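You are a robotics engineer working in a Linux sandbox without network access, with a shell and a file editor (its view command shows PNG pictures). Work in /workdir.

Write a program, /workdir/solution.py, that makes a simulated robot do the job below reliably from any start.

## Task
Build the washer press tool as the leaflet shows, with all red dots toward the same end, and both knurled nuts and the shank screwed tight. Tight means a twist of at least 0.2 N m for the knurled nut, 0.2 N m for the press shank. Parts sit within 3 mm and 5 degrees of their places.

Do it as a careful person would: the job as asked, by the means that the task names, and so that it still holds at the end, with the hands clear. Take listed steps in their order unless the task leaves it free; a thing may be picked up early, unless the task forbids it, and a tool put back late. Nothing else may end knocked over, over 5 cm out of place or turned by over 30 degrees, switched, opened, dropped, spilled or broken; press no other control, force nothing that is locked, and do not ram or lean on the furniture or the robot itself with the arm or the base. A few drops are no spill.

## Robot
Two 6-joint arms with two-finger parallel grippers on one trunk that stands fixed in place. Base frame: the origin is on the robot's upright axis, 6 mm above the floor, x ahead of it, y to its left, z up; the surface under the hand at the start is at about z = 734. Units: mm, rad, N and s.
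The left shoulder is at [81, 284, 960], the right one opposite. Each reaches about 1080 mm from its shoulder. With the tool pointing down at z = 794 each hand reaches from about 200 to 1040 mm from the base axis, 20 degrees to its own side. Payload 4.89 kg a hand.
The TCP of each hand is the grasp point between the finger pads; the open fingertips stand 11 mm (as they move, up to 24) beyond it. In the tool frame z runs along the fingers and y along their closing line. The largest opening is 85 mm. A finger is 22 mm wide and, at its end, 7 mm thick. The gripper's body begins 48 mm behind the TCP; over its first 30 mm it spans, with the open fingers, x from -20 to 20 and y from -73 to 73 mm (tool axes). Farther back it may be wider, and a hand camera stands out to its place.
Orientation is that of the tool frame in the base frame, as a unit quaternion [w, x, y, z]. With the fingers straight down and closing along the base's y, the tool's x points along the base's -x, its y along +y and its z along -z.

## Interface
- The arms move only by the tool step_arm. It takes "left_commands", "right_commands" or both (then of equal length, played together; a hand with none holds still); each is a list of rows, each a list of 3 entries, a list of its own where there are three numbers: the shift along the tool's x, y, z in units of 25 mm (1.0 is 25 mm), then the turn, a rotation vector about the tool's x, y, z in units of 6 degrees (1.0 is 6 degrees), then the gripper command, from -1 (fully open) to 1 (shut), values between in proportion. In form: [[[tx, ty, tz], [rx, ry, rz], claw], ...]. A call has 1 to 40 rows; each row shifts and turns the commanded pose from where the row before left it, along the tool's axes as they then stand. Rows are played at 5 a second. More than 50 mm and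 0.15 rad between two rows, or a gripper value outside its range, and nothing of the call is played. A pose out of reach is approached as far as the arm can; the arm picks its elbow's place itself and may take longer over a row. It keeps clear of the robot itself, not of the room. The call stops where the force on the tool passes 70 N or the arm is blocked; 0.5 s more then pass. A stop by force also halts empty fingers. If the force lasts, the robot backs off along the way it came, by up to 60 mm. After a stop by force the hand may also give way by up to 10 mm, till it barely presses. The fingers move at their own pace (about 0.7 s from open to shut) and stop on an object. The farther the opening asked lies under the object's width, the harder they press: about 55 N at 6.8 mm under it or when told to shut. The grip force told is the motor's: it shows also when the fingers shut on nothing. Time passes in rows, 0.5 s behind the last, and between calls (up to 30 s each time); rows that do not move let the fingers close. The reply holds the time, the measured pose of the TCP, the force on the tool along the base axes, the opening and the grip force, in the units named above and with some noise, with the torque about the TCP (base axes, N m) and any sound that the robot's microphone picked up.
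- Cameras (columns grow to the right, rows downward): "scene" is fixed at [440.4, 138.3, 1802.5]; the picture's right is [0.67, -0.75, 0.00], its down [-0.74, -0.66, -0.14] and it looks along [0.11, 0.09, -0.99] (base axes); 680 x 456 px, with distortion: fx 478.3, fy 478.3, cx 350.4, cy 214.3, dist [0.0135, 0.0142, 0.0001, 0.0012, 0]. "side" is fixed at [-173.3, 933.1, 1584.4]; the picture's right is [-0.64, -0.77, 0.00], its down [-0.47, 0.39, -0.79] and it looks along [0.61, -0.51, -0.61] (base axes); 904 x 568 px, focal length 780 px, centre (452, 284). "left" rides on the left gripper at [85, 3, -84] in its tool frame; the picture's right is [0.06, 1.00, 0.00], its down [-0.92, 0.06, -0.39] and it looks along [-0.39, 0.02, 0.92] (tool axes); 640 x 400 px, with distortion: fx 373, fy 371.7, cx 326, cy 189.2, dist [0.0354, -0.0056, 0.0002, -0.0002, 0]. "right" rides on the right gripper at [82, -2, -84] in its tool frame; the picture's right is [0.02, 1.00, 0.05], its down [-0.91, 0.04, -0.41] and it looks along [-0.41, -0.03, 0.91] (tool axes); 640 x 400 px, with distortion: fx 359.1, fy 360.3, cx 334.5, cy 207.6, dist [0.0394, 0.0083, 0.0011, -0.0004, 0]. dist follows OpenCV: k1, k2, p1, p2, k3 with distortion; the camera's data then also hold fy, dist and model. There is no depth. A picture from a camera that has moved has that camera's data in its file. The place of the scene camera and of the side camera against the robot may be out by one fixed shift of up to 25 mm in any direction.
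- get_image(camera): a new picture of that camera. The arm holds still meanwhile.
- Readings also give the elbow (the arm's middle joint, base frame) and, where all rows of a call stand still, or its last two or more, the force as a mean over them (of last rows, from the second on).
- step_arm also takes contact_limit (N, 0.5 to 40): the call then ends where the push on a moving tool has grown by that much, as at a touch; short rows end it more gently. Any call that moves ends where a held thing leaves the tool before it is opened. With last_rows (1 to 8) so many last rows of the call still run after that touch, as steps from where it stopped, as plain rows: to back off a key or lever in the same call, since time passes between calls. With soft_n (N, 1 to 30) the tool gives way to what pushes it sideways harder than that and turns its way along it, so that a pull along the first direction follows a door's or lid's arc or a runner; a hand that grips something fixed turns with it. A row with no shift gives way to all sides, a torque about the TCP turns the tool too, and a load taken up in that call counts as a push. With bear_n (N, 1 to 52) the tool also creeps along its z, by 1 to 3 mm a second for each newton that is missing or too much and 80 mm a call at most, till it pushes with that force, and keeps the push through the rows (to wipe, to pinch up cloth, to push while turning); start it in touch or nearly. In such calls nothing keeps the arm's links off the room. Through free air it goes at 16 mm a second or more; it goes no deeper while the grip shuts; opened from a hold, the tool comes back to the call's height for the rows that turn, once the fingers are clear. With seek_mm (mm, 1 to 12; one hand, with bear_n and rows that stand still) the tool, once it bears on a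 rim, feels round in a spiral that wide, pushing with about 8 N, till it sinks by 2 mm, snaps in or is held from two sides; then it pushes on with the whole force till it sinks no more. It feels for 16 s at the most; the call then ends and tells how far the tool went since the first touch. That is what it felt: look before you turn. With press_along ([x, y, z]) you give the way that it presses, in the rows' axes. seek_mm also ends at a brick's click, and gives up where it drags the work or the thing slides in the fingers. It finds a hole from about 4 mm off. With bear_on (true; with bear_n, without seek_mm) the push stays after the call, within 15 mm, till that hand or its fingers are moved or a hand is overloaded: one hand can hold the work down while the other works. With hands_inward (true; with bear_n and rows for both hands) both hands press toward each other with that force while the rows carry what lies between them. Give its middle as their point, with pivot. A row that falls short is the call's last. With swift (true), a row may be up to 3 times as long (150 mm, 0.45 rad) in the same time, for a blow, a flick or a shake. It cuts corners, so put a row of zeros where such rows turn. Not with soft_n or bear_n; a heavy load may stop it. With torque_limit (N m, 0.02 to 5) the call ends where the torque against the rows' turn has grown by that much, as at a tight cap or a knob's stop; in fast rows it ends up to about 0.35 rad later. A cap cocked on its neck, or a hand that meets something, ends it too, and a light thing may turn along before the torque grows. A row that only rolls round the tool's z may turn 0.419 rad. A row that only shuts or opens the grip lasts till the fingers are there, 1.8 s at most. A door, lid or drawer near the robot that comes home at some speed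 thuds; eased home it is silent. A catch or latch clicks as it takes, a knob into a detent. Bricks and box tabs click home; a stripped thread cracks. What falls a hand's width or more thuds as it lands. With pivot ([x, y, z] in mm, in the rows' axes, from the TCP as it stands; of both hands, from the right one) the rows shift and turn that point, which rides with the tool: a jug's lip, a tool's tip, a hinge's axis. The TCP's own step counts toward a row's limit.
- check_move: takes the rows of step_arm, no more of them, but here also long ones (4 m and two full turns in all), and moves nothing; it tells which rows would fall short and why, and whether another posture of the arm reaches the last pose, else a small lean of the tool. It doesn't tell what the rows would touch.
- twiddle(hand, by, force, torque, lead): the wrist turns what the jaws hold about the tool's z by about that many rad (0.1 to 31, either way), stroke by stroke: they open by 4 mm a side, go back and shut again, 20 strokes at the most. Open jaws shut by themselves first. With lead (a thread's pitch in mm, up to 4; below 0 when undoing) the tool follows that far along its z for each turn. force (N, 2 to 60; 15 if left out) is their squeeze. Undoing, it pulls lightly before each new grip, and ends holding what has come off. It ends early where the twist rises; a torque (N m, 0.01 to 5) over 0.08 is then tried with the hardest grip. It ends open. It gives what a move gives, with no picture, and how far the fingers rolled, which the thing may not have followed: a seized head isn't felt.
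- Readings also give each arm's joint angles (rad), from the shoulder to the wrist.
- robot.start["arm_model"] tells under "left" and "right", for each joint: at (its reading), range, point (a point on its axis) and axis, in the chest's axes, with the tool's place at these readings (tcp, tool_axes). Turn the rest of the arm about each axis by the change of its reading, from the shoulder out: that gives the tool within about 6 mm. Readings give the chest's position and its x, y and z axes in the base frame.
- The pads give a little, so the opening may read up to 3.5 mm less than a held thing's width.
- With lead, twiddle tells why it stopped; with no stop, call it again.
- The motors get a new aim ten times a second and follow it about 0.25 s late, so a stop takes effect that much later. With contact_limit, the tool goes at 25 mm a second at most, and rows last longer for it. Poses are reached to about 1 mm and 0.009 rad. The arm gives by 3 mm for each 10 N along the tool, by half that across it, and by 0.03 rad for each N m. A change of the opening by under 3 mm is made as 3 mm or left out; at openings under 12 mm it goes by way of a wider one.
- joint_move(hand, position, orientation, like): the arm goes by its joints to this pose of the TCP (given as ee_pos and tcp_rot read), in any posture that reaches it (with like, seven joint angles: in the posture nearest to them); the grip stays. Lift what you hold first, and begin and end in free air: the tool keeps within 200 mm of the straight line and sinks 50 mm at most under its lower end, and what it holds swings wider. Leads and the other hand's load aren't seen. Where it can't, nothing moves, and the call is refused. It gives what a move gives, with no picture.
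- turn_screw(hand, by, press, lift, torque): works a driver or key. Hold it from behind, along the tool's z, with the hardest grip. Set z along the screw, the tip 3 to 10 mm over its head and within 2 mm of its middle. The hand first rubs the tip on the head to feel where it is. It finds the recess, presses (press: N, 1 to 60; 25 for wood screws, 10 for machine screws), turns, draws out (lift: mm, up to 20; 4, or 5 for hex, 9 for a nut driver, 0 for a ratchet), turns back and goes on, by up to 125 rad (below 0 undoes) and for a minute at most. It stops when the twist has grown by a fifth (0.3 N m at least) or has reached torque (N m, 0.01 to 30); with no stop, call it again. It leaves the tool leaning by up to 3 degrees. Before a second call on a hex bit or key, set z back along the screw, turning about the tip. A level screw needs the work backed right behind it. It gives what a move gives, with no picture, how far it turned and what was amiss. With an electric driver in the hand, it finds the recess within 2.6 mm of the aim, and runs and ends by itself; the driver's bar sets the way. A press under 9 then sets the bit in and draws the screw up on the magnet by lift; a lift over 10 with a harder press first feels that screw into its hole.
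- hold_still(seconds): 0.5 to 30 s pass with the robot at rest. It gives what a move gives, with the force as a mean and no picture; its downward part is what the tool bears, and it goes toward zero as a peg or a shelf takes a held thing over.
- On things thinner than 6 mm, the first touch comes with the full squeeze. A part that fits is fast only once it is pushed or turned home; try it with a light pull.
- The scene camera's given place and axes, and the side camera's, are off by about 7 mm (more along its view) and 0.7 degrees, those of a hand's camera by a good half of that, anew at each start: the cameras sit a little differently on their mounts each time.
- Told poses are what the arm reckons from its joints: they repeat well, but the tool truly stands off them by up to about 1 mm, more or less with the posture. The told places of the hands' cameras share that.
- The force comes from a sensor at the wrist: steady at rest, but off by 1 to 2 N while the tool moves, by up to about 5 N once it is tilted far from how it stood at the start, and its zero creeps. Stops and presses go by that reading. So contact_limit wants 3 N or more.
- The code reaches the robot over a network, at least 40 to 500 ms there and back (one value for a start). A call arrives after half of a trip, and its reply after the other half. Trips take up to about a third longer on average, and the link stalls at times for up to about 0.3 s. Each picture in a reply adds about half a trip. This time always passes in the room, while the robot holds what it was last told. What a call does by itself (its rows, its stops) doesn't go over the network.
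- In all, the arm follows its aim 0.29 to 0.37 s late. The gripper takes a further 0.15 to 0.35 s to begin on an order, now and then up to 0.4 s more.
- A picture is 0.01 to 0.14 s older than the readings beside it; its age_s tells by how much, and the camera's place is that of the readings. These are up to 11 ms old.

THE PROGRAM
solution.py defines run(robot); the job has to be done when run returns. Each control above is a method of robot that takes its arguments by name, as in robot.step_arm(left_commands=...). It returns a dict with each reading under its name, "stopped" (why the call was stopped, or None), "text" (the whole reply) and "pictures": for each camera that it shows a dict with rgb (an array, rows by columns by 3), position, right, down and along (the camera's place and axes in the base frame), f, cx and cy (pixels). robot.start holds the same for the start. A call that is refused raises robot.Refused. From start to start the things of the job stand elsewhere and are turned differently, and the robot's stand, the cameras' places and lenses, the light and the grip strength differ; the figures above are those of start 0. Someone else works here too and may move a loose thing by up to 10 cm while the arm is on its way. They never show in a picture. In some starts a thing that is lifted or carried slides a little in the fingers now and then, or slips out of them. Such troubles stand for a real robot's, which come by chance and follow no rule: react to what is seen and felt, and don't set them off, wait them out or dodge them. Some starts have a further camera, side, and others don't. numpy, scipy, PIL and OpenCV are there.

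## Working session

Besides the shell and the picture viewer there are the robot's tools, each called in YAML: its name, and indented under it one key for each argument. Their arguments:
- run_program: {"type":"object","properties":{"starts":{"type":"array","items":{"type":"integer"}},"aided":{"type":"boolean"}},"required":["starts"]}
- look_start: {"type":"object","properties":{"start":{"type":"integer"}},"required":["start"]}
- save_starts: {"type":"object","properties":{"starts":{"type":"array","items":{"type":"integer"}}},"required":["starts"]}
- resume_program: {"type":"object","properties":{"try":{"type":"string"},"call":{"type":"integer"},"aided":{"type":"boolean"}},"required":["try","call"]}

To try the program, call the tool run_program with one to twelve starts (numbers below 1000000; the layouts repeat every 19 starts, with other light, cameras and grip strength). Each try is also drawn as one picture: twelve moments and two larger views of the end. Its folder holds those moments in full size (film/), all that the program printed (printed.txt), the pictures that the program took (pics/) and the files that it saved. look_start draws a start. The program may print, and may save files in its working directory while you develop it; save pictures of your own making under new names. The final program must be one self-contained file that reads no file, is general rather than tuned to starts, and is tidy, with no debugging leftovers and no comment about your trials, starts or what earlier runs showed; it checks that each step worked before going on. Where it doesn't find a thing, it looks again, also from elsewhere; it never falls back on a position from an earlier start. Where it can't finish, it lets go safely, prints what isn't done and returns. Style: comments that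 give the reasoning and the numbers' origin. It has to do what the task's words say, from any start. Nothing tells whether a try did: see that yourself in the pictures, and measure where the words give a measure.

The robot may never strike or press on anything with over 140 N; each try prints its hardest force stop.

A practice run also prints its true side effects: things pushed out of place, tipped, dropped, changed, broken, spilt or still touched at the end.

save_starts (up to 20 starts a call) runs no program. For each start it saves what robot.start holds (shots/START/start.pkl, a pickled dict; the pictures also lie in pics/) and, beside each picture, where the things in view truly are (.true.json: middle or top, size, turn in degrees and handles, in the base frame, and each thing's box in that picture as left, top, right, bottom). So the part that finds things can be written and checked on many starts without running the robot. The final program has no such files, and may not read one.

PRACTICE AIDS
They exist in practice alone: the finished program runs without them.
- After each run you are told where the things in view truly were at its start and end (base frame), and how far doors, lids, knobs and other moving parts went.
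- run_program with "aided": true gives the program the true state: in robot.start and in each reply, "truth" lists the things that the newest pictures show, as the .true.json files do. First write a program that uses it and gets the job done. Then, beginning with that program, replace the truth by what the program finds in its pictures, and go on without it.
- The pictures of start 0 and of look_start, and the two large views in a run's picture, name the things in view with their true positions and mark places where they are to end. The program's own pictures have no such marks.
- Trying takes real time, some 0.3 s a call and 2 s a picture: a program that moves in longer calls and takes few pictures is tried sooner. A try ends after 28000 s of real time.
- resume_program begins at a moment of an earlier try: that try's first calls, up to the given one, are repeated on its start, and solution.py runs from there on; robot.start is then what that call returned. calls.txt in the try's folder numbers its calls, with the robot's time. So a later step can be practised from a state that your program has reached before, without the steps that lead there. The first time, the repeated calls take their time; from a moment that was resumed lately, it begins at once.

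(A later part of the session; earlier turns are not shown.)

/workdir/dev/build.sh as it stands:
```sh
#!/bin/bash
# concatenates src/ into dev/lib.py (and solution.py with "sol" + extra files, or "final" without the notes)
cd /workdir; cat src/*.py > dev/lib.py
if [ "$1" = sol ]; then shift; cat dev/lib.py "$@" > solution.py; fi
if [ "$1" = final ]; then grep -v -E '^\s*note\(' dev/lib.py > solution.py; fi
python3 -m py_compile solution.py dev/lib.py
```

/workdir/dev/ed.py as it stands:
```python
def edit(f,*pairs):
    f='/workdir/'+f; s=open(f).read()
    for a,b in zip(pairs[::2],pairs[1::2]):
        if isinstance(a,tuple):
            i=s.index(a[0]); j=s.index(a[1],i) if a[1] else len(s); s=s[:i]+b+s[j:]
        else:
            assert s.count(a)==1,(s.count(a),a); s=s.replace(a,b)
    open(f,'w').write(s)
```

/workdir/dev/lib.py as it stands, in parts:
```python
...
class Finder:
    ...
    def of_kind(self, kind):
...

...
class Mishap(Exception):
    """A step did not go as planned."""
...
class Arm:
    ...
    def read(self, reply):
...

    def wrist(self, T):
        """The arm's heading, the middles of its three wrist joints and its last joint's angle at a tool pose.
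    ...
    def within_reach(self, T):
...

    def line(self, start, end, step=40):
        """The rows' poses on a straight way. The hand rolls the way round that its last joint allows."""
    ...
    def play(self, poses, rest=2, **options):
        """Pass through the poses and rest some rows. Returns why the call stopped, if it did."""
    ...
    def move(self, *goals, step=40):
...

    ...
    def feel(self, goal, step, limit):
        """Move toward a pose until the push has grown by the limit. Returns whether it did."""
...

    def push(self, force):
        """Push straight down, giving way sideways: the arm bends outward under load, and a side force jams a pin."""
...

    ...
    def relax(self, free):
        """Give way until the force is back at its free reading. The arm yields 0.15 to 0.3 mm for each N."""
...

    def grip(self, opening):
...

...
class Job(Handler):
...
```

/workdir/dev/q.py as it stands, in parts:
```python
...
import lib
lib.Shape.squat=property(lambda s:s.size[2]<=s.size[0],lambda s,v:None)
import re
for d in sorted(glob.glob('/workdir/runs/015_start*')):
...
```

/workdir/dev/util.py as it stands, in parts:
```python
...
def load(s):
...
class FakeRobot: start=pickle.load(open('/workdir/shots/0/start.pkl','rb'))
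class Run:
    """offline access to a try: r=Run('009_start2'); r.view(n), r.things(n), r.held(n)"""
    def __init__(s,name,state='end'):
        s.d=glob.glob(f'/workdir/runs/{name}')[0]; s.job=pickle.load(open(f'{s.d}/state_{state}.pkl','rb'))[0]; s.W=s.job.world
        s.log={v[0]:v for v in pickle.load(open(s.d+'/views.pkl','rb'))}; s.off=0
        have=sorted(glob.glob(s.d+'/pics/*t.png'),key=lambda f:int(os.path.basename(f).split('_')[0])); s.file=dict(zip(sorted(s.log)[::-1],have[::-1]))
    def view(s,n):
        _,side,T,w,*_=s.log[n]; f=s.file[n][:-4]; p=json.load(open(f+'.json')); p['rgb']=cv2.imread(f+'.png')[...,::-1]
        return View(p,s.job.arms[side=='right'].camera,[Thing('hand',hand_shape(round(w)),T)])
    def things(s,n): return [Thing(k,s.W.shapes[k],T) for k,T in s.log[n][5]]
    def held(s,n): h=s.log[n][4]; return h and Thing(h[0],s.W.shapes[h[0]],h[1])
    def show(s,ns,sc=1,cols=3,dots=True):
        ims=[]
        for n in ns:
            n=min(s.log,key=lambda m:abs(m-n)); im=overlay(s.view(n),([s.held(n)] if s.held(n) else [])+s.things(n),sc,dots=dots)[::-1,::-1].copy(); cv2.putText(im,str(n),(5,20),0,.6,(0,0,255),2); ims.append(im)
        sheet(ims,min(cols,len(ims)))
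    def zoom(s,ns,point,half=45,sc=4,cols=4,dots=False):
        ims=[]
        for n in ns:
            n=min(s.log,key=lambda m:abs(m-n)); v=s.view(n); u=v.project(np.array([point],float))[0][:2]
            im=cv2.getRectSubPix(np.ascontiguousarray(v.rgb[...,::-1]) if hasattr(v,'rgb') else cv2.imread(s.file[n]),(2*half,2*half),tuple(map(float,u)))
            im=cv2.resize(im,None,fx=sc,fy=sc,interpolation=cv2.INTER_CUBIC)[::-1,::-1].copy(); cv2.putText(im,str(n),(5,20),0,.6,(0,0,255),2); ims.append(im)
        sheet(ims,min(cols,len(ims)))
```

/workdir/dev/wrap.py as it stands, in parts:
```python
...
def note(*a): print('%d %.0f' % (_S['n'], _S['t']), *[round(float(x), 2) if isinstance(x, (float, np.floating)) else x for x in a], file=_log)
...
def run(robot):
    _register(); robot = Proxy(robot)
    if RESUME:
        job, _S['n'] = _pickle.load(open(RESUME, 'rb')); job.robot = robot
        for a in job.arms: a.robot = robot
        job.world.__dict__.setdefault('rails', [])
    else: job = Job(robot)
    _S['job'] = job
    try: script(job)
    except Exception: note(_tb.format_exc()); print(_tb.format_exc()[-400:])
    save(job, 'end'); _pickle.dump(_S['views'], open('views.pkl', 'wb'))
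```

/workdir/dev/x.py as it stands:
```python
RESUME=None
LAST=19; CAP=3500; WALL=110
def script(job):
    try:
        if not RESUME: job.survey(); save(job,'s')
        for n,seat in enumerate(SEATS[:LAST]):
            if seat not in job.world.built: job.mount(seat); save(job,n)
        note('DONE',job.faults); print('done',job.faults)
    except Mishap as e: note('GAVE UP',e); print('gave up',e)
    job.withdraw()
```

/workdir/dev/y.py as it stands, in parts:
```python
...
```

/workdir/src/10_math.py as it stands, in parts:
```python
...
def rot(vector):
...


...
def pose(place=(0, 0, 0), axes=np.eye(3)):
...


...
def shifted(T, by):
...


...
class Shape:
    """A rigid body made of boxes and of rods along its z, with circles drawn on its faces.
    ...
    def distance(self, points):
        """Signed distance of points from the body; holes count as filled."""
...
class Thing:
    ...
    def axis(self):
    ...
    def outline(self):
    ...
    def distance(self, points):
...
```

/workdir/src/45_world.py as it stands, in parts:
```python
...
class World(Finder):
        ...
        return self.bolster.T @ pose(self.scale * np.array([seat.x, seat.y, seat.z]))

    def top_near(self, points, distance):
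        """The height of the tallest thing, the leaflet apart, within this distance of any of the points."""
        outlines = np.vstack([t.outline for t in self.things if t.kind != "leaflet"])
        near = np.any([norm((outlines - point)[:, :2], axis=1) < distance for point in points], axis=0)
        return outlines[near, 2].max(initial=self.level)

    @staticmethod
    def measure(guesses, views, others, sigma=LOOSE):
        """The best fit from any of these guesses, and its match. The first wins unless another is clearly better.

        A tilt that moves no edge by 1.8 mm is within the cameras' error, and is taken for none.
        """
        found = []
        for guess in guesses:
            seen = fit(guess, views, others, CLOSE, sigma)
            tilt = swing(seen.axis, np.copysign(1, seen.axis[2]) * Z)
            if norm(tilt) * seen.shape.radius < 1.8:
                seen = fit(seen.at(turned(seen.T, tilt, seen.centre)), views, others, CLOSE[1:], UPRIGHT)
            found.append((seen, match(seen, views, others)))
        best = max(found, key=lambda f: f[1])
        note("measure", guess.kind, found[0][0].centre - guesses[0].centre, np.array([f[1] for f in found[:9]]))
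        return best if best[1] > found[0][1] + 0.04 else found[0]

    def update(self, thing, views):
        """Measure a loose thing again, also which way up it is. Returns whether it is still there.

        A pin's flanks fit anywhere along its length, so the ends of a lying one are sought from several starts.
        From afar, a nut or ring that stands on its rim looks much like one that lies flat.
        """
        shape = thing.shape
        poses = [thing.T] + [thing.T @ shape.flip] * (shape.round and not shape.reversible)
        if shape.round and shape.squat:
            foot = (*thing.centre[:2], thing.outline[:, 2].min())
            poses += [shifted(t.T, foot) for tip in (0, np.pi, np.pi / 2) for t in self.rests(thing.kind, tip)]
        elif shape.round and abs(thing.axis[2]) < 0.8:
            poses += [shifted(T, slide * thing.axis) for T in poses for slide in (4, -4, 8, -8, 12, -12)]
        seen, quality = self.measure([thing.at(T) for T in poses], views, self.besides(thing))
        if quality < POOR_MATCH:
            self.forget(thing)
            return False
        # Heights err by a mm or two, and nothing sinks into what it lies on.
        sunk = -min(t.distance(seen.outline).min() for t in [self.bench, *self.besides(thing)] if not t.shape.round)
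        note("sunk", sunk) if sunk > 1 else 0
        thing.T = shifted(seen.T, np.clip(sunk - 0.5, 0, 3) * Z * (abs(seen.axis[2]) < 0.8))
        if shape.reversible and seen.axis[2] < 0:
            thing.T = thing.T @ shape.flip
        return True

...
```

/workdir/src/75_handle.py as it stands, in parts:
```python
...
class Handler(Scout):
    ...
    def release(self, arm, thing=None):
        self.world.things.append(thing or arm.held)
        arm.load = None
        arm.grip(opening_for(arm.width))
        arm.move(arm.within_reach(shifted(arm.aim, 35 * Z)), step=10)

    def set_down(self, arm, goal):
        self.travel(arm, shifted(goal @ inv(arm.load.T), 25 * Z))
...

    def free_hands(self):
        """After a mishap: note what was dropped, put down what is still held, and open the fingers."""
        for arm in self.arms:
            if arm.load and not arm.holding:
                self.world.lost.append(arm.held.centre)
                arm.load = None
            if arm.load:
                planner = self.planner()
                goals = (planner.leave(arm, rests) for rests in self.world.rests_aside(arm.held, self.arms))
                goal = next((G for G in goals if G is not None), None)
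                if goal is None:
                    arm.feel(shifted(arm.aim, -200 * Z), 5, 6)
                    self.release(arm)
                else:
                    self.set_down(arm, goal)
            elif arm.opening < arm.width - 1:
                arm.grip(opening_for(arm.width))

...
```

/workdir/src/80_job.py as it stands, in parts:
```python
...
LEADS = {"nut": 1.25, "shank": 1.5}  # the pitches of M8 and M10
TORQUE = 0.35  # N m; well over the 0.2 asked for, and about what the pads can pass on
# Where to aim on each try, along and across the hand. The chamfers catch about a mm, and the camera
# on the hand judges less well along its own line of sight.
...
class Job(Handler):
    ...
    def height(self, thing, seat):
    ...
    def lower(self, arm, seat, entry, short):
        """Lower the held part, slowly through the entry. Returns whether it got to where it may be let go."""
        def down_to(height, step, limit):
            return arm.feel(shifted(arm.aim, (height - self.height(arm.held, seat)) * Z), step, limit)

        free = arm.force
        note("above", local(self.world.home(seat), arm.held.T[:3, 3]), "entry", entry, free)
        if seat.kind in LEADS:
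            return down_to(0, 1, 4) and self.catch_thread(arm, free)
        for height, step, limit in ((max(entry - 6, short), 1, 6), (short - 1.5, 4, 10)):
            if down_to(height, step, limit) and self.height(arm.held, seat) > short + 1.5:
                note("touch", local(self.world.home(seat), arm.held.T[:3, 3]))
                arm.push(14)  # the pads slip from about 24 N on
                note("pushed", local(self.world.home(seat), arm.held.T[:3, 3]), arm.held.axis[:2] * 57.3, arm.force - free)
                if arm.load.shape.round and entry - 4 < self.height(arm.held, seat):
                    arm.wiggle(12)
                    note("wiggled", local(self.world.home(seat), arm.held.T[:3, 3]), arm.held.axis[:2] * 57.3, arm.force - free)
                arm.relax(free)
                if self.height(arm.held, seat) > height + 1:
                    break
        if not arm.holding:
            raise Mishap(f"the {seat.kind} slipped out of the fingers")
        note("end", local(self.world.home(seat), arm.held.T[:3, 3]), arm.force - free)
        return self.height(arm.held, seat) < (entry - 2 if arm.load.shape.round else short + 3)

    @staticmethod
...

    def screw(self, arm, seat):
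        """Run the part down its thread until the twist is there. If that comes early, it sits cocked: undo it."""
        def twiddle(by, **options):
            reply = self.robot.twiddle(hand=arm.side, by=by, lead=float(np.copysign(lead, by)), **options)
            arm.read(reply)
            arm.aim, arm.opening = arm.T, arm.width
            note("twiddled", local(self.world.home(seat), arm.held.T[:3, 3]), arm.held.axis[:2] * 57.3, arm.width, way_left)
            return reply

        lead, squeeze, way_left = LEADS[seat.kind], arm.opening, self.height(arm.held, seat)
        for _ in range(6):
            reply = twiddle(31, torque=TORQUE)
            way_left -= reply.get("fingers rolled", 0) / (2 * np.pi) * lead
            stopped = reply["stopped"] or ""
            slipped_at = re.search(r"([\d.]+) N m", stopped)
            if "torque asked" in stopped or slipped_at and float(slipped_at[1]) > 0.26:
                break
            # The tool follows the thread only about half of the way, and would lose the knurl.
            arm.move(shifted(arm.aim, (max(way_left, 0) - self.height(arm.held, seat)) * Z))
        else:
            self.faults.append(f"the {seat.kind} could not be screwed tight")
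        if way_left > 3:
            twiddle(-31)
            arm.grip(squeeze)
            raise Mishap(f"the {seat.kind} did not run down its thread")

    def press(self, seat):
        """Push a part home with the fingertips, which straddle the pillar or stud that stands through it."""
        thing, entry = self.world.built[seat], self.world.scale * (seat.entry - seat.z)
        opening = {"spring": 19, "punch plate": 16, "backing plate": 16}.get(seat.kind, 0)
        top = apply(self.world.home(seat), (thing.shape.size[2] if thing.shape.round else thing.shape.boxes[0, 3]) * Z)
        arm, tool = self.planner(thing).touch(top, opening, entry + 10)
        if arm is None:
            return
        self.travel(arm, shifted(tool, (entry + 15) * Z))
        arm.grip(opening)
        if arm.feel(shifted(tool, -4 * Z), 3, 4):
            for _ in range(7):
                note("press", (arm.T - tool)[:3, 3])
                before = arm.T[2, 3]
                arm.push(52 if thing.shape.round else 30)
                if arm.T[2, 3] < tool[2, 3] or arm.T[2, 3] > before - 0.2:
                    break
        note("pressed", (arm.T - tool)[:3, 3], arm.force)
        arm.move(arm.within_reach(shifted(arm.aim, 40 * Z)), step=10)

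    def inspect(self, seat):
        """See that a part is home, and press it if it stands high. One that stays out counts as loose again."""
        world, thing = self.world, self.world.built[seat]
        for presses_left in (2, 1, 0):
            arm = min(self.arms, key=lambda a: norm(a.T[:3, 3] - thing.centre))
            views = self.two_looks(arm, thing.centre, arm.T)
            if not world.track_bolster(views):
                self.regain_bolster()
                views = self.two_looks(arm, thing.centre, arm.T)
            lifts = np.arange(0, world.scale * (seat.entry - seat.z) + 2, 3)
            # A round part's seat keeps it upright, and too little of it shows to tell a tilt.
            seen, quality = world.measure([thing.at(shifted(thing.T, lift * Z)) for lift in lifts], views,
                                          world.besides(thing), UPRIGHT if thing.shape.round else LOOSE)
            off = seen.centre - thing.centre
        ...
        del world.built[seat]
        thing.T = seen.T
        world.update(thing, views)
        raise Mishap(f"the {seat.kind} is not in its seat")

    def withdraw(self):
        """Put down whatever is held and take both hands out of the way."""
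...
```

```bash
cd /workdir && cat > dev/e.py <<'E'
from ed import edit
edit('src/45_world.py',
('        # Heights err','        if shape.reversible and seen'),
'''        thing.T = seen.T
        if abs(seen.axis[2]) < 0.8:  # the height errs by a mm or two, which may be half of a lying pin's radius
            sunk = -min(t.distance(seen.outline).min() for t in [self.bench, *self.of_kind("board")])
            thing.T = shifted(thing.T, np.clip(sunk, 0, 3) * Z)
''')
edit('src/80_job.py',
('TORQUE = 0.35','# Where to aim'),
'''# Twists in N m: a part has come down on its seat; it is tight, with a margin over the 0.2 asked for;
# and what to aim for. From about 0.35 on, the bolster may turn on the mat instead.
SNUG, TIGHT, FIRM = 0.15, 0.23, 0.3
''',
'''        return self.height(arm.held, seat) < (entry - 2 if arm.load.shape.round else short + 3)
''',
'''        # A dowel may stick after 2 mm and then stands by itself; a loose pin would still topple there.
        depth = 2 if seat.kind == "dowel" or arm.load.shape.squat else 5
        return self.height(arm.held, seat) < (entry - depth if arm.load.shape.round else short + 3)
''',
('    @staticmethod\n    def catch_thread','    def screw'),
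'''    @staticmethod
    def catch_thread(arm, free):
        """Give the part a third of a turn under a light push. Returns whether it then holds against a light pull.

        A nut holds the hand back; the shank lifts the punch plate along, which weighs 7 to 11 N.
        """
        rolls = np.linspace(0, min(2.2, 2.8 - arm.wrist(arm.T)[2]), 8)
        arm.play([arm.aim @ pose(axes=rot(roll * Z)) for roll in rolls], bear_n=6)
        down = arm.aim
        caught = arm.feel(shifted(down, 8 * Z), 1, 7 + max(0, (arm.force - free)[2])) or (free - arm.force)[2] > 4
        note("caught", caught, arm.force - free)
        if caught:
            arm.play(arm.line(arm.aim, shifted(down, 1.5 * Z), 2))
        arm.relax(free)
        return caught and arm.holding

''',
'''        """Run the part down its thread until the twist is there. If that comes early, it sits cocked: undo it."""''',
'''        """Run the part down its thread and tighten it. If the twist rises early, it sits cocked: undo it."""''',
('            reply = twiddle(31','    def press'),
'''            reply = twiddle(31, torque=SNUG)
            way_left -= reply.get("fingers rolled", 0) / (2 * np.pi) * lead
            # The tool follows the thread only about half of the way, and would lose the knurl.
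            arm.move(shifted(arm.aim, (max(way_left, 0) - self.height(arm.held, seat)) * Z))
            if "torque asked" in (reply["stopped"] or "") or way_left < -4:
                break
        if way_left > 3.5:
            twiddle(-31)
            arm.grip(squeeze)
            raise Mishap(f"the {seat.kind} did not run down its thread")
        if self.tighten(arm, squeeze) < TIGHT:
            self.faults.append(f"the {seat.kind} could not be screwed tight")

    @staticmethod
    def tighten(arm, squeeze):
        """Turn on slowly, a few degrees at a time, so that the bolster can't be spun. Returns the twist reached.

        Where the twist stops growing too early, the bolster slides: bearing down on it makes it hold better.
        """
        arm.move(arm.aim @ pose(axes=rot(min(0, 0.8 - arm.wrist(arm.T)[2]) * Z)))
        free, twist, bearing = arm.torque, 0, {}
        arm.grip(squeeze)
        for _ in range(8):
            before, limit = twist, max(0.02, FIRM - (arm.torque - free)[2])
            stroke = [arm.aim @ pose(axes=rot(roll * Z)) for roll in np.linspace(0.025, 0.25, 10)]
            stopped = arm.play(stroke, torque_limit=limit, **bearing)
            twist = max(twist, (arm.torque - free)[2])
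            note("tighten", limit, arm.torque - free, arm.force, arm.wrist(arm.T)[2], stopped)
            if stopped:
                return max(twist, FIRM)
            if twist < before + 0.01:
                if twist > TIGHT:
                    break
                bearing = {"bear_n": 20}
        return twist

''')
edit('src/75_handle.py',
'''                arm.load = None
            if arm.load:
                planner''',
'''                arm.load = None
            if arm.load and not self.lift_clear(arm):
                self.release(arm)
            elif arm.load:
                planner''',
'''    def free_hands(self):''',
'''    def lift_clear(self, arm):
        """Lift the held thing gently above all that it might hang on. Returns whether it came free."""
        rise = self.world.top_near([arm.held.centre], arm.load.shape.radius + 10) + 25 - arm.held.outline[:, 2].min()
        return rise < 0 or not arm.feel(arm.within_reach(shifted(arm.aim, rise * Z)), 5, 25)

    def free_hands(self):''')
E
cd dev && python3 e.py && sed -i "s#^RESUME=.*#RESUME='/workdir/runs/015_start36/state_8.pkl'#; s/^LAST=.*/LAST=10; CAP=3500; WALL=60/" x.py && python3 - <<'E'
s=open('wrap.py').read()
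s=s.replace("        job.world.__dict__.setdefault('rails', [])\n","        Shape.squat = property(lambda s: s.size[2] <= s.size[0], lambda s, v: None)\n")
open('wrap.py','w').write(s)
s=open('util.py').read()
s=s.replace("class Run:","Shape.squat=property(lambda s:s.size[2]<=s.size[0],lambda s,v:None)\nclass Run:")
open('util.py','w').write(s)
E
./build.sh sol dev/wrap.py dev/x.py; grep -h -m2 "thud\|click" ../runs/015_start35/log.txt | cut -c1-200
```

```text
(no output)
```

resume_program:
  try: "015_start36"
  call: 391

```text
start 36: the program ran to its end; ended at 1208 s after 75 calls; force stops 0; side effects: none; picture: runs/016_start36/film.png
truly, at the start (base frame, mm): press tool bolster middle [859.0, -46.0, 777.0], turned -65.0 degrees; die plate middle [878.0, 282.0, 772.0], turned -84.0 degrees; stripper plate middle [891.0, 164.0, 770.0], turned -84.0 degrees; punch plate middle [1038.0, 316.0, 773.0], turned 116.0 degrees; backing plate middle [710.0, -20.0, 753.0], turned -142.0 degrees; locating dowel middle [686.0, -229.0, 781.0], turned -11.0 degrees; small die ring middle [686.0, -144.0, 752.0], turned 28.0 degrees; strip guide middle [824.0, 163.0, 769.0], turned -84.0 degrees; guide pillar middle [911.0, -280.0, 814.0], turned 31.0 degrees; urethane spring middle [719.0, -196.0, 776.0], turned -103.0 degrees; small punch middle [813.0, -436.0, 789.0], turned 99.0 degrees; locating dowel middle [689.0, -292.0, 781.0], turned -98.0 degrees; large die ring middle [622.0, -412.0, 752.0], turned 40.0 degrees; strip guide middle [777.0, 158.0, 769.0], turned -84.0 degrees; guide pillar middle [903.0, -316.0, 814.0], turned 166.0 degrees; urethane spring middle [834.0, -359.0, 788.0], turned -30.0 degrees
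truly, at the end (base frame, mm): press tool bolster middle [847.0, -51.0, 777.0], turned -75.0 degrees; die plate middle [847.0, -51.0, 775.0], turned -75.0 degrees; stripper plate middle [847.0, -52.0, 796.0], turned -75.0 degrees; punch plate middle [1038.0, 316.0, 773.0], turned 116.0 degrees; backing plate middle [710.0, -20.0, 753.0], turned -142.0 degrees; locating dowel middle [818.0, -24.0, 779.0], turned -15.0 degrees; small die ring middle [842.0, -33.0, 775.0], turned 57.0 degrees; strip guide middle [827.0, -57.0, 786.0], turned -75.0 degrees; guide pillar middle [996.0, -6.0, 802.0], turned 121.0 degrees; urethane spring middle [719.0, -196.0, 776.0], turned -103.0 degrees; small punch middle [813.0, -436.0, 789.0], turned 99.0 degrees; locating dowel middle [875.0, -79.0, 779.0], turned -93.0 degrees; large die ring middle [851.0, -69.0, 775.0], turned 63.0 degrees; strip guide middle [867.0, -46.0, 786.0], turned -75.0 degrees; guide pillar middle [903.0, -316.0, 814.0], turned 166.0 degrees; urethane spring middle [834.0, -359.0, 788.0], turned -30.0 degrees
done []
```

```bash
cd /workdir; sed -n '/above/,$p' runs/016_start36/log.txt | cut -c1-260; tail -22 runs/016_start36/calls.txt | cut -c1-150
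```

```text
446 1042 above [-0.57 -0.02 11.84] entry 8.25 [0.7 1.4 0.1]
449 1050 caught True [ 4.4  0.8 -9. ]
452 1119   # twiddle {'hand': 'right', 'by': 31, 'lead': 1.25, 'torque': 0.15} | fingers rolled: 16.057 strokes: 6
452 1119 twiddled [-1.28 -1.31  4.15] [ 0.64 -0.21] 32.6 6.25
454 1182   # twiddle {'hand': 'right', 'by': 31, 'lead': 1.25, 'torque': 0.15} | fingers rolled: 11.589 strokes: 6 stopped: the twist at the wrist rose to the torque asked for
454 1182 twiddled [-0.76 -2.86  1.24] [0.32 0.07] 32.6 3.05
458 1189   # step_arm {'torque_limit': np.float64(0.21999999999999997)} | stopped in row 3 (right hand): the torque grew by the amount asked; the commanded pose is now the measured one
458 1189 tighten 0.22 [ 0.01  0.33 -0.26] [-1.3 -0.5  0.4] 0.82 stopped in row 3 (right hand): the torque grew by the amount asked; the commanded pose is now the measured one
465 1202 bolster [-3.47  0.8  -0.35] -1.04 0.83
465 1202 measure nut [-0.63 -0.1   1.27] [0.64 0.64 0.64 0.34]
465 1202 SEATED nut [-0.63 -0.1   1.27] [ 0.   -0.   -0.01] 0.64
465 1202 saved 9 cpu 13.73 wall min 26.98
465 1202 DONE []
466 1208 saved end cpu 13.74 wall min 27.02
445 1040.2 s get_image
446 1042.0 s step_arm
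447 1043.9 s step_arm
448 1046.8 s step_arm
449 1049.8 s step_arm
450 1051.9 s step_arm
451 1053.4 s step_arm
452 1118.6 s twiddle
453 1120.1 s step_arm
454 1182.1 s twiddle
455 1183.6 s step_arm
456 1185.5 s step_arm
457 1187.8 s step_arm
458 1189.1 s step_arm
459 1191.2 s step_arm
460 1193.3 s step_arm
461 1195.0 s step_arm
462 1198.3 s step_arm
463 1198.6 s get_image
464 1202.1 s step_arm
465 1202.4 s get_image
466 1208.2 s step_arm
```

```bash
cd /workdir && grep -l "torque" runs/0{0,1}[0-9]_*/printed.txt 2>/dev/null | head; grep -n "torque" dev/y.py; cat runs/014*/log.txt | sed -n '/above/,$p' | cut -c1-200 | head -30
```

```text
runs/002_start0/printed.txt
4:        st=lambda tag:note(tag,local(self.world.home(seat),arm.held.T[:3,3]),arm.force,arm.torque,'roll',arm.wrist(arm.T)[2],'w',arm.width,'wall',_time.time()-_T0)
13:        r=self.robot.twiddle(hand=arm.side,by=6,lead=1.25,torque=.35); arm.read(r); st('tw'); note({k:v for k,v in r.items() if not k.startswith(('left','right','text','pict'))})
333 730 above [ 0.51  0.52 10.02] [0.  0.6 0.5] [-0.05 -0.02  0.  ] roll -0.01 w 21.9 wall 490.86
334 732 above [ 0.51  0.52 12.02] [-0.2  0.2  0.6] [-0.02 -0.01  0.01] roll -0.01 w 21.9 wall 503.79
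335 734 down [ 0.72  0.43 10.82] [-0.2  0.3  0.3] [-0.03 -0.02 -0.01] roll -0.01 w 21.9 wall 513.48
336 735 down [0.51 0.52 9.92] [-0.5  0.3  0.3] [-0.03 -0.04  0.  ] roll -0.01 w 21.9 wall 526.58
337 737 down [0.51 0.52 9.92] [-0.5  0.4  0.2] [-0.05 -0.05 -0.01] roll -0.01 w 21.9 wall 543.05
338 739 down [0.4  0.71 8.42] [-0.2  0.7  0.6] [-0.11 -0.05 -0.02] roll -0.01 w 21.9 wall 562.13
339 741 down [0.4  0.71 8.42] [-0.5  0.4  3.3] [-0.1  -0.02 -0.01] roll -0.01 w 21.9 wall 583.25
340 743 down [0.4  0.71 8.42] [-0.7 -0.3  5.3] [-0.07  0.02  0.01] roll -0.01 w 21.9 wall 600.88
341 745 down [0.4  0.71 8.42] [-0.9 -0.6  7.3] [-0.08  0.06  0.01] roll -0.01 w 21.9 wall 618.07
342 746 up [0.4  0.71 8.42] [-0.7 -0.4  5.6] [-0.04  0.03  0.02] roll -0.01 w 21.9 wall 635.47
343 748 up [0.4  0.71 8.42] [-0.4  0.5  3.6] [-0.11 -0.01  0.01] roll -0.01 w 21.9 wall 652.25
344 750 up [0.4  0.71 8.42] [0.  0.4 0.8] [-0.06  0.02  0.  ] roll -0.01 w 21.9 wall 670.04
345 752 up [0.34 0.69 8.42] [-0.2  0.4 -2. ] [-0.04 -0.01  0.01] roll -0.01 w 21.9 wall 689.09
346 754 up [ 0.3   0.6  10.32] [-0.2  0.3  0. ] [-0.04  0.   -0.02] roll -0.0 w 21.9 wall 701.57
347 756 up [ 0.71  0.53 11.32] [-0.6  0.4  0.5] [-0.04 -0.07 -0.01] roll -0.01 w 21.9 wall 713.04
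348 757 up [ 0.28  0.9  12.12] [-0.3  0.4  0.4] [-0.07 -0.04 -0.01] roll -0.01 w 21.9 wall 724.92
349 759 up [ 0.4   0.71 13.02] [-0.7  0.   0.3] [-0.01 -0.09 -0.02] roll -0.01 w 21.9 wall 731.19
350 761 up [ 0.4   0.71 13.82] [-0.4  0.1  0.6] [-0.02 -0.06 -0.01] roll -0.01 w 21.9 wall 732.85
351 763 down [ 0.4   0.71 12.72] [-0.2 -0.2  0.5] [ 0.02 -0.02 -0.02] roll -0.01 w 21.9 wall 734.39
352 765 down [ 0.5   0.72 11.52] [-0.3  0.6  0.9] [-0.1  -0.03 -0.01] roll -0.01 w 21.9 wall 739.97
353 766 down [ 0.5   0.72 11.52] [-0.6  0.4  0.9] [-0.07 -0.07 -0.01] roll -0.01 w 21.9 wall 750.19
354 768 down [ 0.5   0.62 10.42] [-0.6  0.8  0.7] [-0.11 -0.06  0.01] roll -0.01 w 21.9 wall 760.73
355 770 down [0.68 0.93 9.42] [-0.4  0.2  0.8] [-0.02 -0.06  0.02] roll -0.01 w 21.9 wall 775.53
356 772 down [0.71 0.53 8.32] [-0.4 -0.4  0.6] [ 0.05 -0.02  0.02] roll -0.01 w 21.9 wall 793.44
357 774 down [0.66 0.51 8.32] [-0.4 -0.4  3.5] [0.05 0.   0.04] roll -0.01 w 21.9 wall 809.4
358 777 rolled [0.9  0.39 7.92] [-1.6 -1.4  3.9] [0.   0.21 0.02] roll 2.09 w 21.9 wall 833.85
359 778 up [0.9  0.41 7.92] [0.4 0.9 1.2] [-0.13  0.07  0.02] roll 2.09 w 21.9 wall 849.84
360 780 up [0.98 0.42 7.92] [-2.1 -1.4 -0.1] [-0.12  0.03  0.03] roll 2.09 w 21.9 wall 868.22
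361 782 up [0.98 0.42 7.92] [-2.  -1.  -0.5] [-0.17  0.05  0.03] roll 2.09 w 21.9 wall 886.59
362 784 up [0.98 0.42 7.92] [-1.8 -0.7 -2.6] [-0.18  0.03  0.03] roll 2.09 w 21.9 wall 904.28
```

```bash
cd /workdir && cat > dev/y.py <<'E'
SNUG=0.09
def _t(arm,squeeze):
    arm.move(arm.aim @ pose(axes=rot(min(0, 0.8 - arm.wrist(arm.T)[2]) * Z)))
    st=lambda tag:note(tag,arm.force,arm.torque,'roll',round(arm.wrist(arm.T)[2]*1000),'wall',_time.time()-_T0)
    st('free'); arm.grip(squeeze); st('gripped')
    for d in [-0.03]*8+[0.05]*12+[-0.03]*4:
        arm.play([arm.aim @ pose(axes=rot(d*Z))],rest=0); st(d)
    arm.play([],rest=5); st('rest')
    return 1
Job.tighten=staticmethod(_t)
E
dev/build.sh sol dev/wrap.py dev/x.py dev/y.py
```

```text
(no output)
```

resume_program:
  try: "015_start36"
  call: 391

```text
start 36: the program ran to its end; ended at 1238 s after 102 calls; force stops 0; side effects: none; picture: runs/017_start36/film.png
truly, at the start (base frame, mm): press tool bolster middle [859.0, -46.0, 777.0], turned -65.0 degrees; die plate middle [878.0, 282.0, 772.0], turned -84.0 degrees; stripper plate middle [891.0, 164.0, 770.0], turned -84.0 degrees; punch plate middle [1038.0, 316.0, 773.0], turned 116.0 degrees; backing plate middle [710.0, -20.0, 753.0], turned -142.0 degrees; locating dowel middle [686.0, -229.0, 781.0], turned -11.0 degrees; small die ring middle [686.0, -144.0, 752.0], turned 28.0 degrees; strip guide middle [824.0, 163.0, 769.0], turned -84.0 degrees; guide pillar middle [911.0, -280.0, 814.0], turned 31.0 degrees; urethane spring middle [719.0, -196.0, 776.0], turned -103.0 degrees; small punch middle [813.0, -436.0, 789.0], turned 99.0 degrees; locating dowel middle [689.0, -292.0, 781.0], turned -98.0 degrees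; large die ring middle [622.0, -412.0, 752.0], turned 40.0 degrees; strip guide middle [777.0, 158.0, 769.0], turned -84.0 degrees; guide pillar middle [903.0, -316.0, 814.0], turned 166.0 degrees; urethane spring middle [834.0, -359.0, 788.0], turned -30.0 degrees
truly, at the end (base frame, mm): press tool bolster middle [846.0, -50.0, 777.0], turned -81.0 degrees; die plate middle [846.0, -50.0, 775.0], turned -81.0 degrees; stripper plate middle [846.0, -50.0, 796.0], turned -81.0 degrees; punch plate middle [1038.0, 316.0, 773.0], turned 116.0 degrees; backing plate middle [710.0, -20.0, 753.0], turned -142.0 degrees; strip guide middle [826.0, -54.0, 786.0], turned -81.0 degrees; guide pillar middle [997.0, -6.0, 802.0], turned 121.0 degrees; urethane spring middle [719.0, -196.0, 776.0], turned -103.0 degrees; small punch middle [813.0, -436.0, 789.0], turned 99.0 degrees; large die ring middle [849.0, -68.0, 775.0], turned 57.0 degrees; strip guide middle [867.0, -47.0, 786.0], turned -81.0 degrees; guide pillar middle [903.0, -316.0, 814.0], turned 166.0 degrees; urethane spring middle [834.0, -359.0, 788.0], turned -30.0 degrees; large punch middle [912.0, -500.0, 777.0], turned 61.0 degrees; knurled nut middle [831.0, -87.0, 808.0], turned -163.0 degrees; knurled nut middle [861.0, -13.0, 808.0], turned -52.0 degrees
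done []
```

```bash
cd /workdir; sed -n '/above/,$p' runs/017_start36/log.txt | cut -c1-200
```

```text
449 1046 above [ 0.12 -0.25 12.26] entry 8.25 [ 0.7  1.  -0.5]
452 1054 caught True [ 4.5  1.5 -7. ]
455 1122   # twiddle {'hand': 'right', 'by': 31, 'lead': 1.25, 'torque': 0.09} | fingers rolled: 16.057 strokes: 6
455 1122 twiddled [0.2  1.65 3.96] [0.24 0.43] 33.7 7.06
457 1184   # twiddle {'hand': 'right', 'by': 31, 'lead': 1.25, 'torque': 0.09} | fingers rolled: 11.589 strokes: 6 stopped: the twist at the wrist rose to the torque asked for
457 1184 twiddled [0.45 1.35 2.57] [ 0.83 -0.03] 32.6 3.87
459 1187 free [ 0.7  0.4 -0.5] [-0.06  0.11  0.01] roll 730 wall 452.48
460 1189 gripped [ 2.   2.1 -0.2] [-0.13 -0.13  0.12] roll 730 wall 458.9
461 1190 -0.03 [-0.8 -2.1  0.9] [ 0.01  0.37 -0.15] roll 707 wall 464.22
462 1191 -0.03 [ 2.2  2.6 -0.3] [-0.38 -0.02 -0.06] roll 678 wall 469.24
463 1192 -0.03 [-0.4  0.8  0. ] [ 0.43  0.03 -0.06] roll 649 wall 474.6
464 1194 -0.03 [-0.4 -2.5 -0.3] [-0.17  0.13 -0.06] roll 616 wall 479.46
465 1195 -0.03 [ 1.1  1.  -0.8] [ 0.35  0.13 -0.07] roll 590 wall 484.22
466 1196 -0.03 [ 0.4  0.8 -0.6] [-0.42  0.06 -0.06] roll 558 wall 488.95
467 1197 -0.03 [ 0.   2.8 -0.8] [-0.21  0.03  0.  ] roll 528 wall 493.87
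468 1198 -0.03 [ 1.5 -1.6 -0.4] [ 0.05  0.14 -0.03] roll 494 wall 498.64
469 1199 0.05 [-0.6  3.  -0.4] [-0.16  0.02  0.06] roll 546 wall 503.74
470 1200 0.05 [ 0.6  0.8 -0.9] [-0.5   0.1   0.07] roll 590 wall 509.27
471 1202 0.05 [ 0.7  0.3 -0.7] [-0.59  0.12  0.13] roll 642 wall 514.87
472 1203 0.05 [-1.8 -2.3  0.4] [0.21 0.17 0.11] roll 686 wall 520.35
473 1204 0.05 [-1.2 -1.4  0.8] [-0.11  0.3   0.1 ] roll 740 wall 525.67
474 1205 0.05 [-0.6 -0.6  0.5] [0.35 0.09 0.26] roll 788 wall 530.93
475 1206 0.05 [ 1.9  0.5 -0.6] [ 0.18 -0.2   0.35] roll 835 wall 536.33
476 1207 0.05 [ 2.4  0.9 -1. ] [ 0.01 -0.03  0.37] roll 881 wall 541.99
477 1208 0.05 [4.8 1.1 0. ] [-0.09  0.19  0.31] roll 933 wall 547.5
478 1209 0.05 [ 4.3 -0.9 -0.4] [ 0.05 -0.43  0.37] roll 978 wall 553.13
479 1210 0.05 [ 1.8 -1.5 -0.3] [-0.32  0.14  0.43] roll 1030 wall 558.74
480 1212 0.05 [ 5.9 -0.7 -0.6] [-0.06  0.05  0.38] roll 1081 wall 564.59
481 1213 -0.03 [ 1.9 -1.2 -0.5] [-0.23 -0.17 -0.19] roll 1076 wall 570.62
482 1214 -0.03 [ 0.5  0.1 -0.7] [-0.32  0.34 -0.28] roll 1049 wall 576.84
483 1215 -0.03 [-0.2  0.9 -0.9] [-0.27  0.21 -0.32] roll 1015 wall 582.85
484 1216 -0.03 [-3.1 -0.9  2. ] [-0.03  0.18 -0.32] roll 984 wall 588.63
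485 1218 rest [-1.1  0.9 -0.2] [-0.45  0.4  -0.11] roll 979 wall 597.89
492 1231 bolster [-4.21  2.12  0.02] -7.07 0.77
492 1231 measure nut [-0.52 -0.02  1.09] [0.64 0.63 0.63 0.32]
492 1231 SEATED nut [-0.52 -0.02  1.09] [ 0.   -0.   -0.02] 0.64
492 1231 saved 9 cpu 12.15 wall min 10.17
492 1231 DONE []
493 1238 saved end cpu 12.16 wall min 10.22
```

```bash
cd /workdir
cat > dev/e.py <<'E'
from ed import edit
edit('src/80_job.py',
''' or way_left < -4:''',':',
('    @staticmethod\n    def tighten','    def press'),
'''    @staticmethod
    def tighten(arm, squeeze):
        """Turn on by 2 degrees at a time, each of which adds about 0.1 N m. Returns the twist that was measured.

        A stop by torque_limit would turn the hand back a little, and so loosen the part again.
        Where the twist fails to grow, the bolster slides: bearing down on it makes it hold better.
        """
        arm.move(arm.aim @ pose(axes=rot(min(0, 1.5 - arm.wrist(arm.T)[2]) * Z)))
        free, twist = arm.torque, 0
        arm.grip(squeeze)
        for step in range(24):
            arm.play([arm.aim @ pose(axes=rot(0.035 * Z))], 1, **({"bear_n": 20} if step > 12 else {}))
            twist = max(twist, (arm.torque - free)[2])
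            note("tighten", (arm.torque - free)[2])
            if twist > (FIRM if step < 8 else TIGHT):
                break
        return twist

''')
E
cd dev && python3 e.py && sed -i "s#^RESUME=.*#RESUME=None#; s/^LAST=.*/LAST=19; CAP=4000; WALL=110/" x.py && ./build.sh sol dev/wrap.py dev/x.py; python3 -c "
for s in (38,39,42,43,44,45,46,49,50,51,53,55): print(s,s%19,end='; ')"
```

```text
38 0; 39 1; 42 4; 43 5; 44 6; 45 7; 46 8; 49 11; 50 12; 51 13; 53 15; 55 17; 
```

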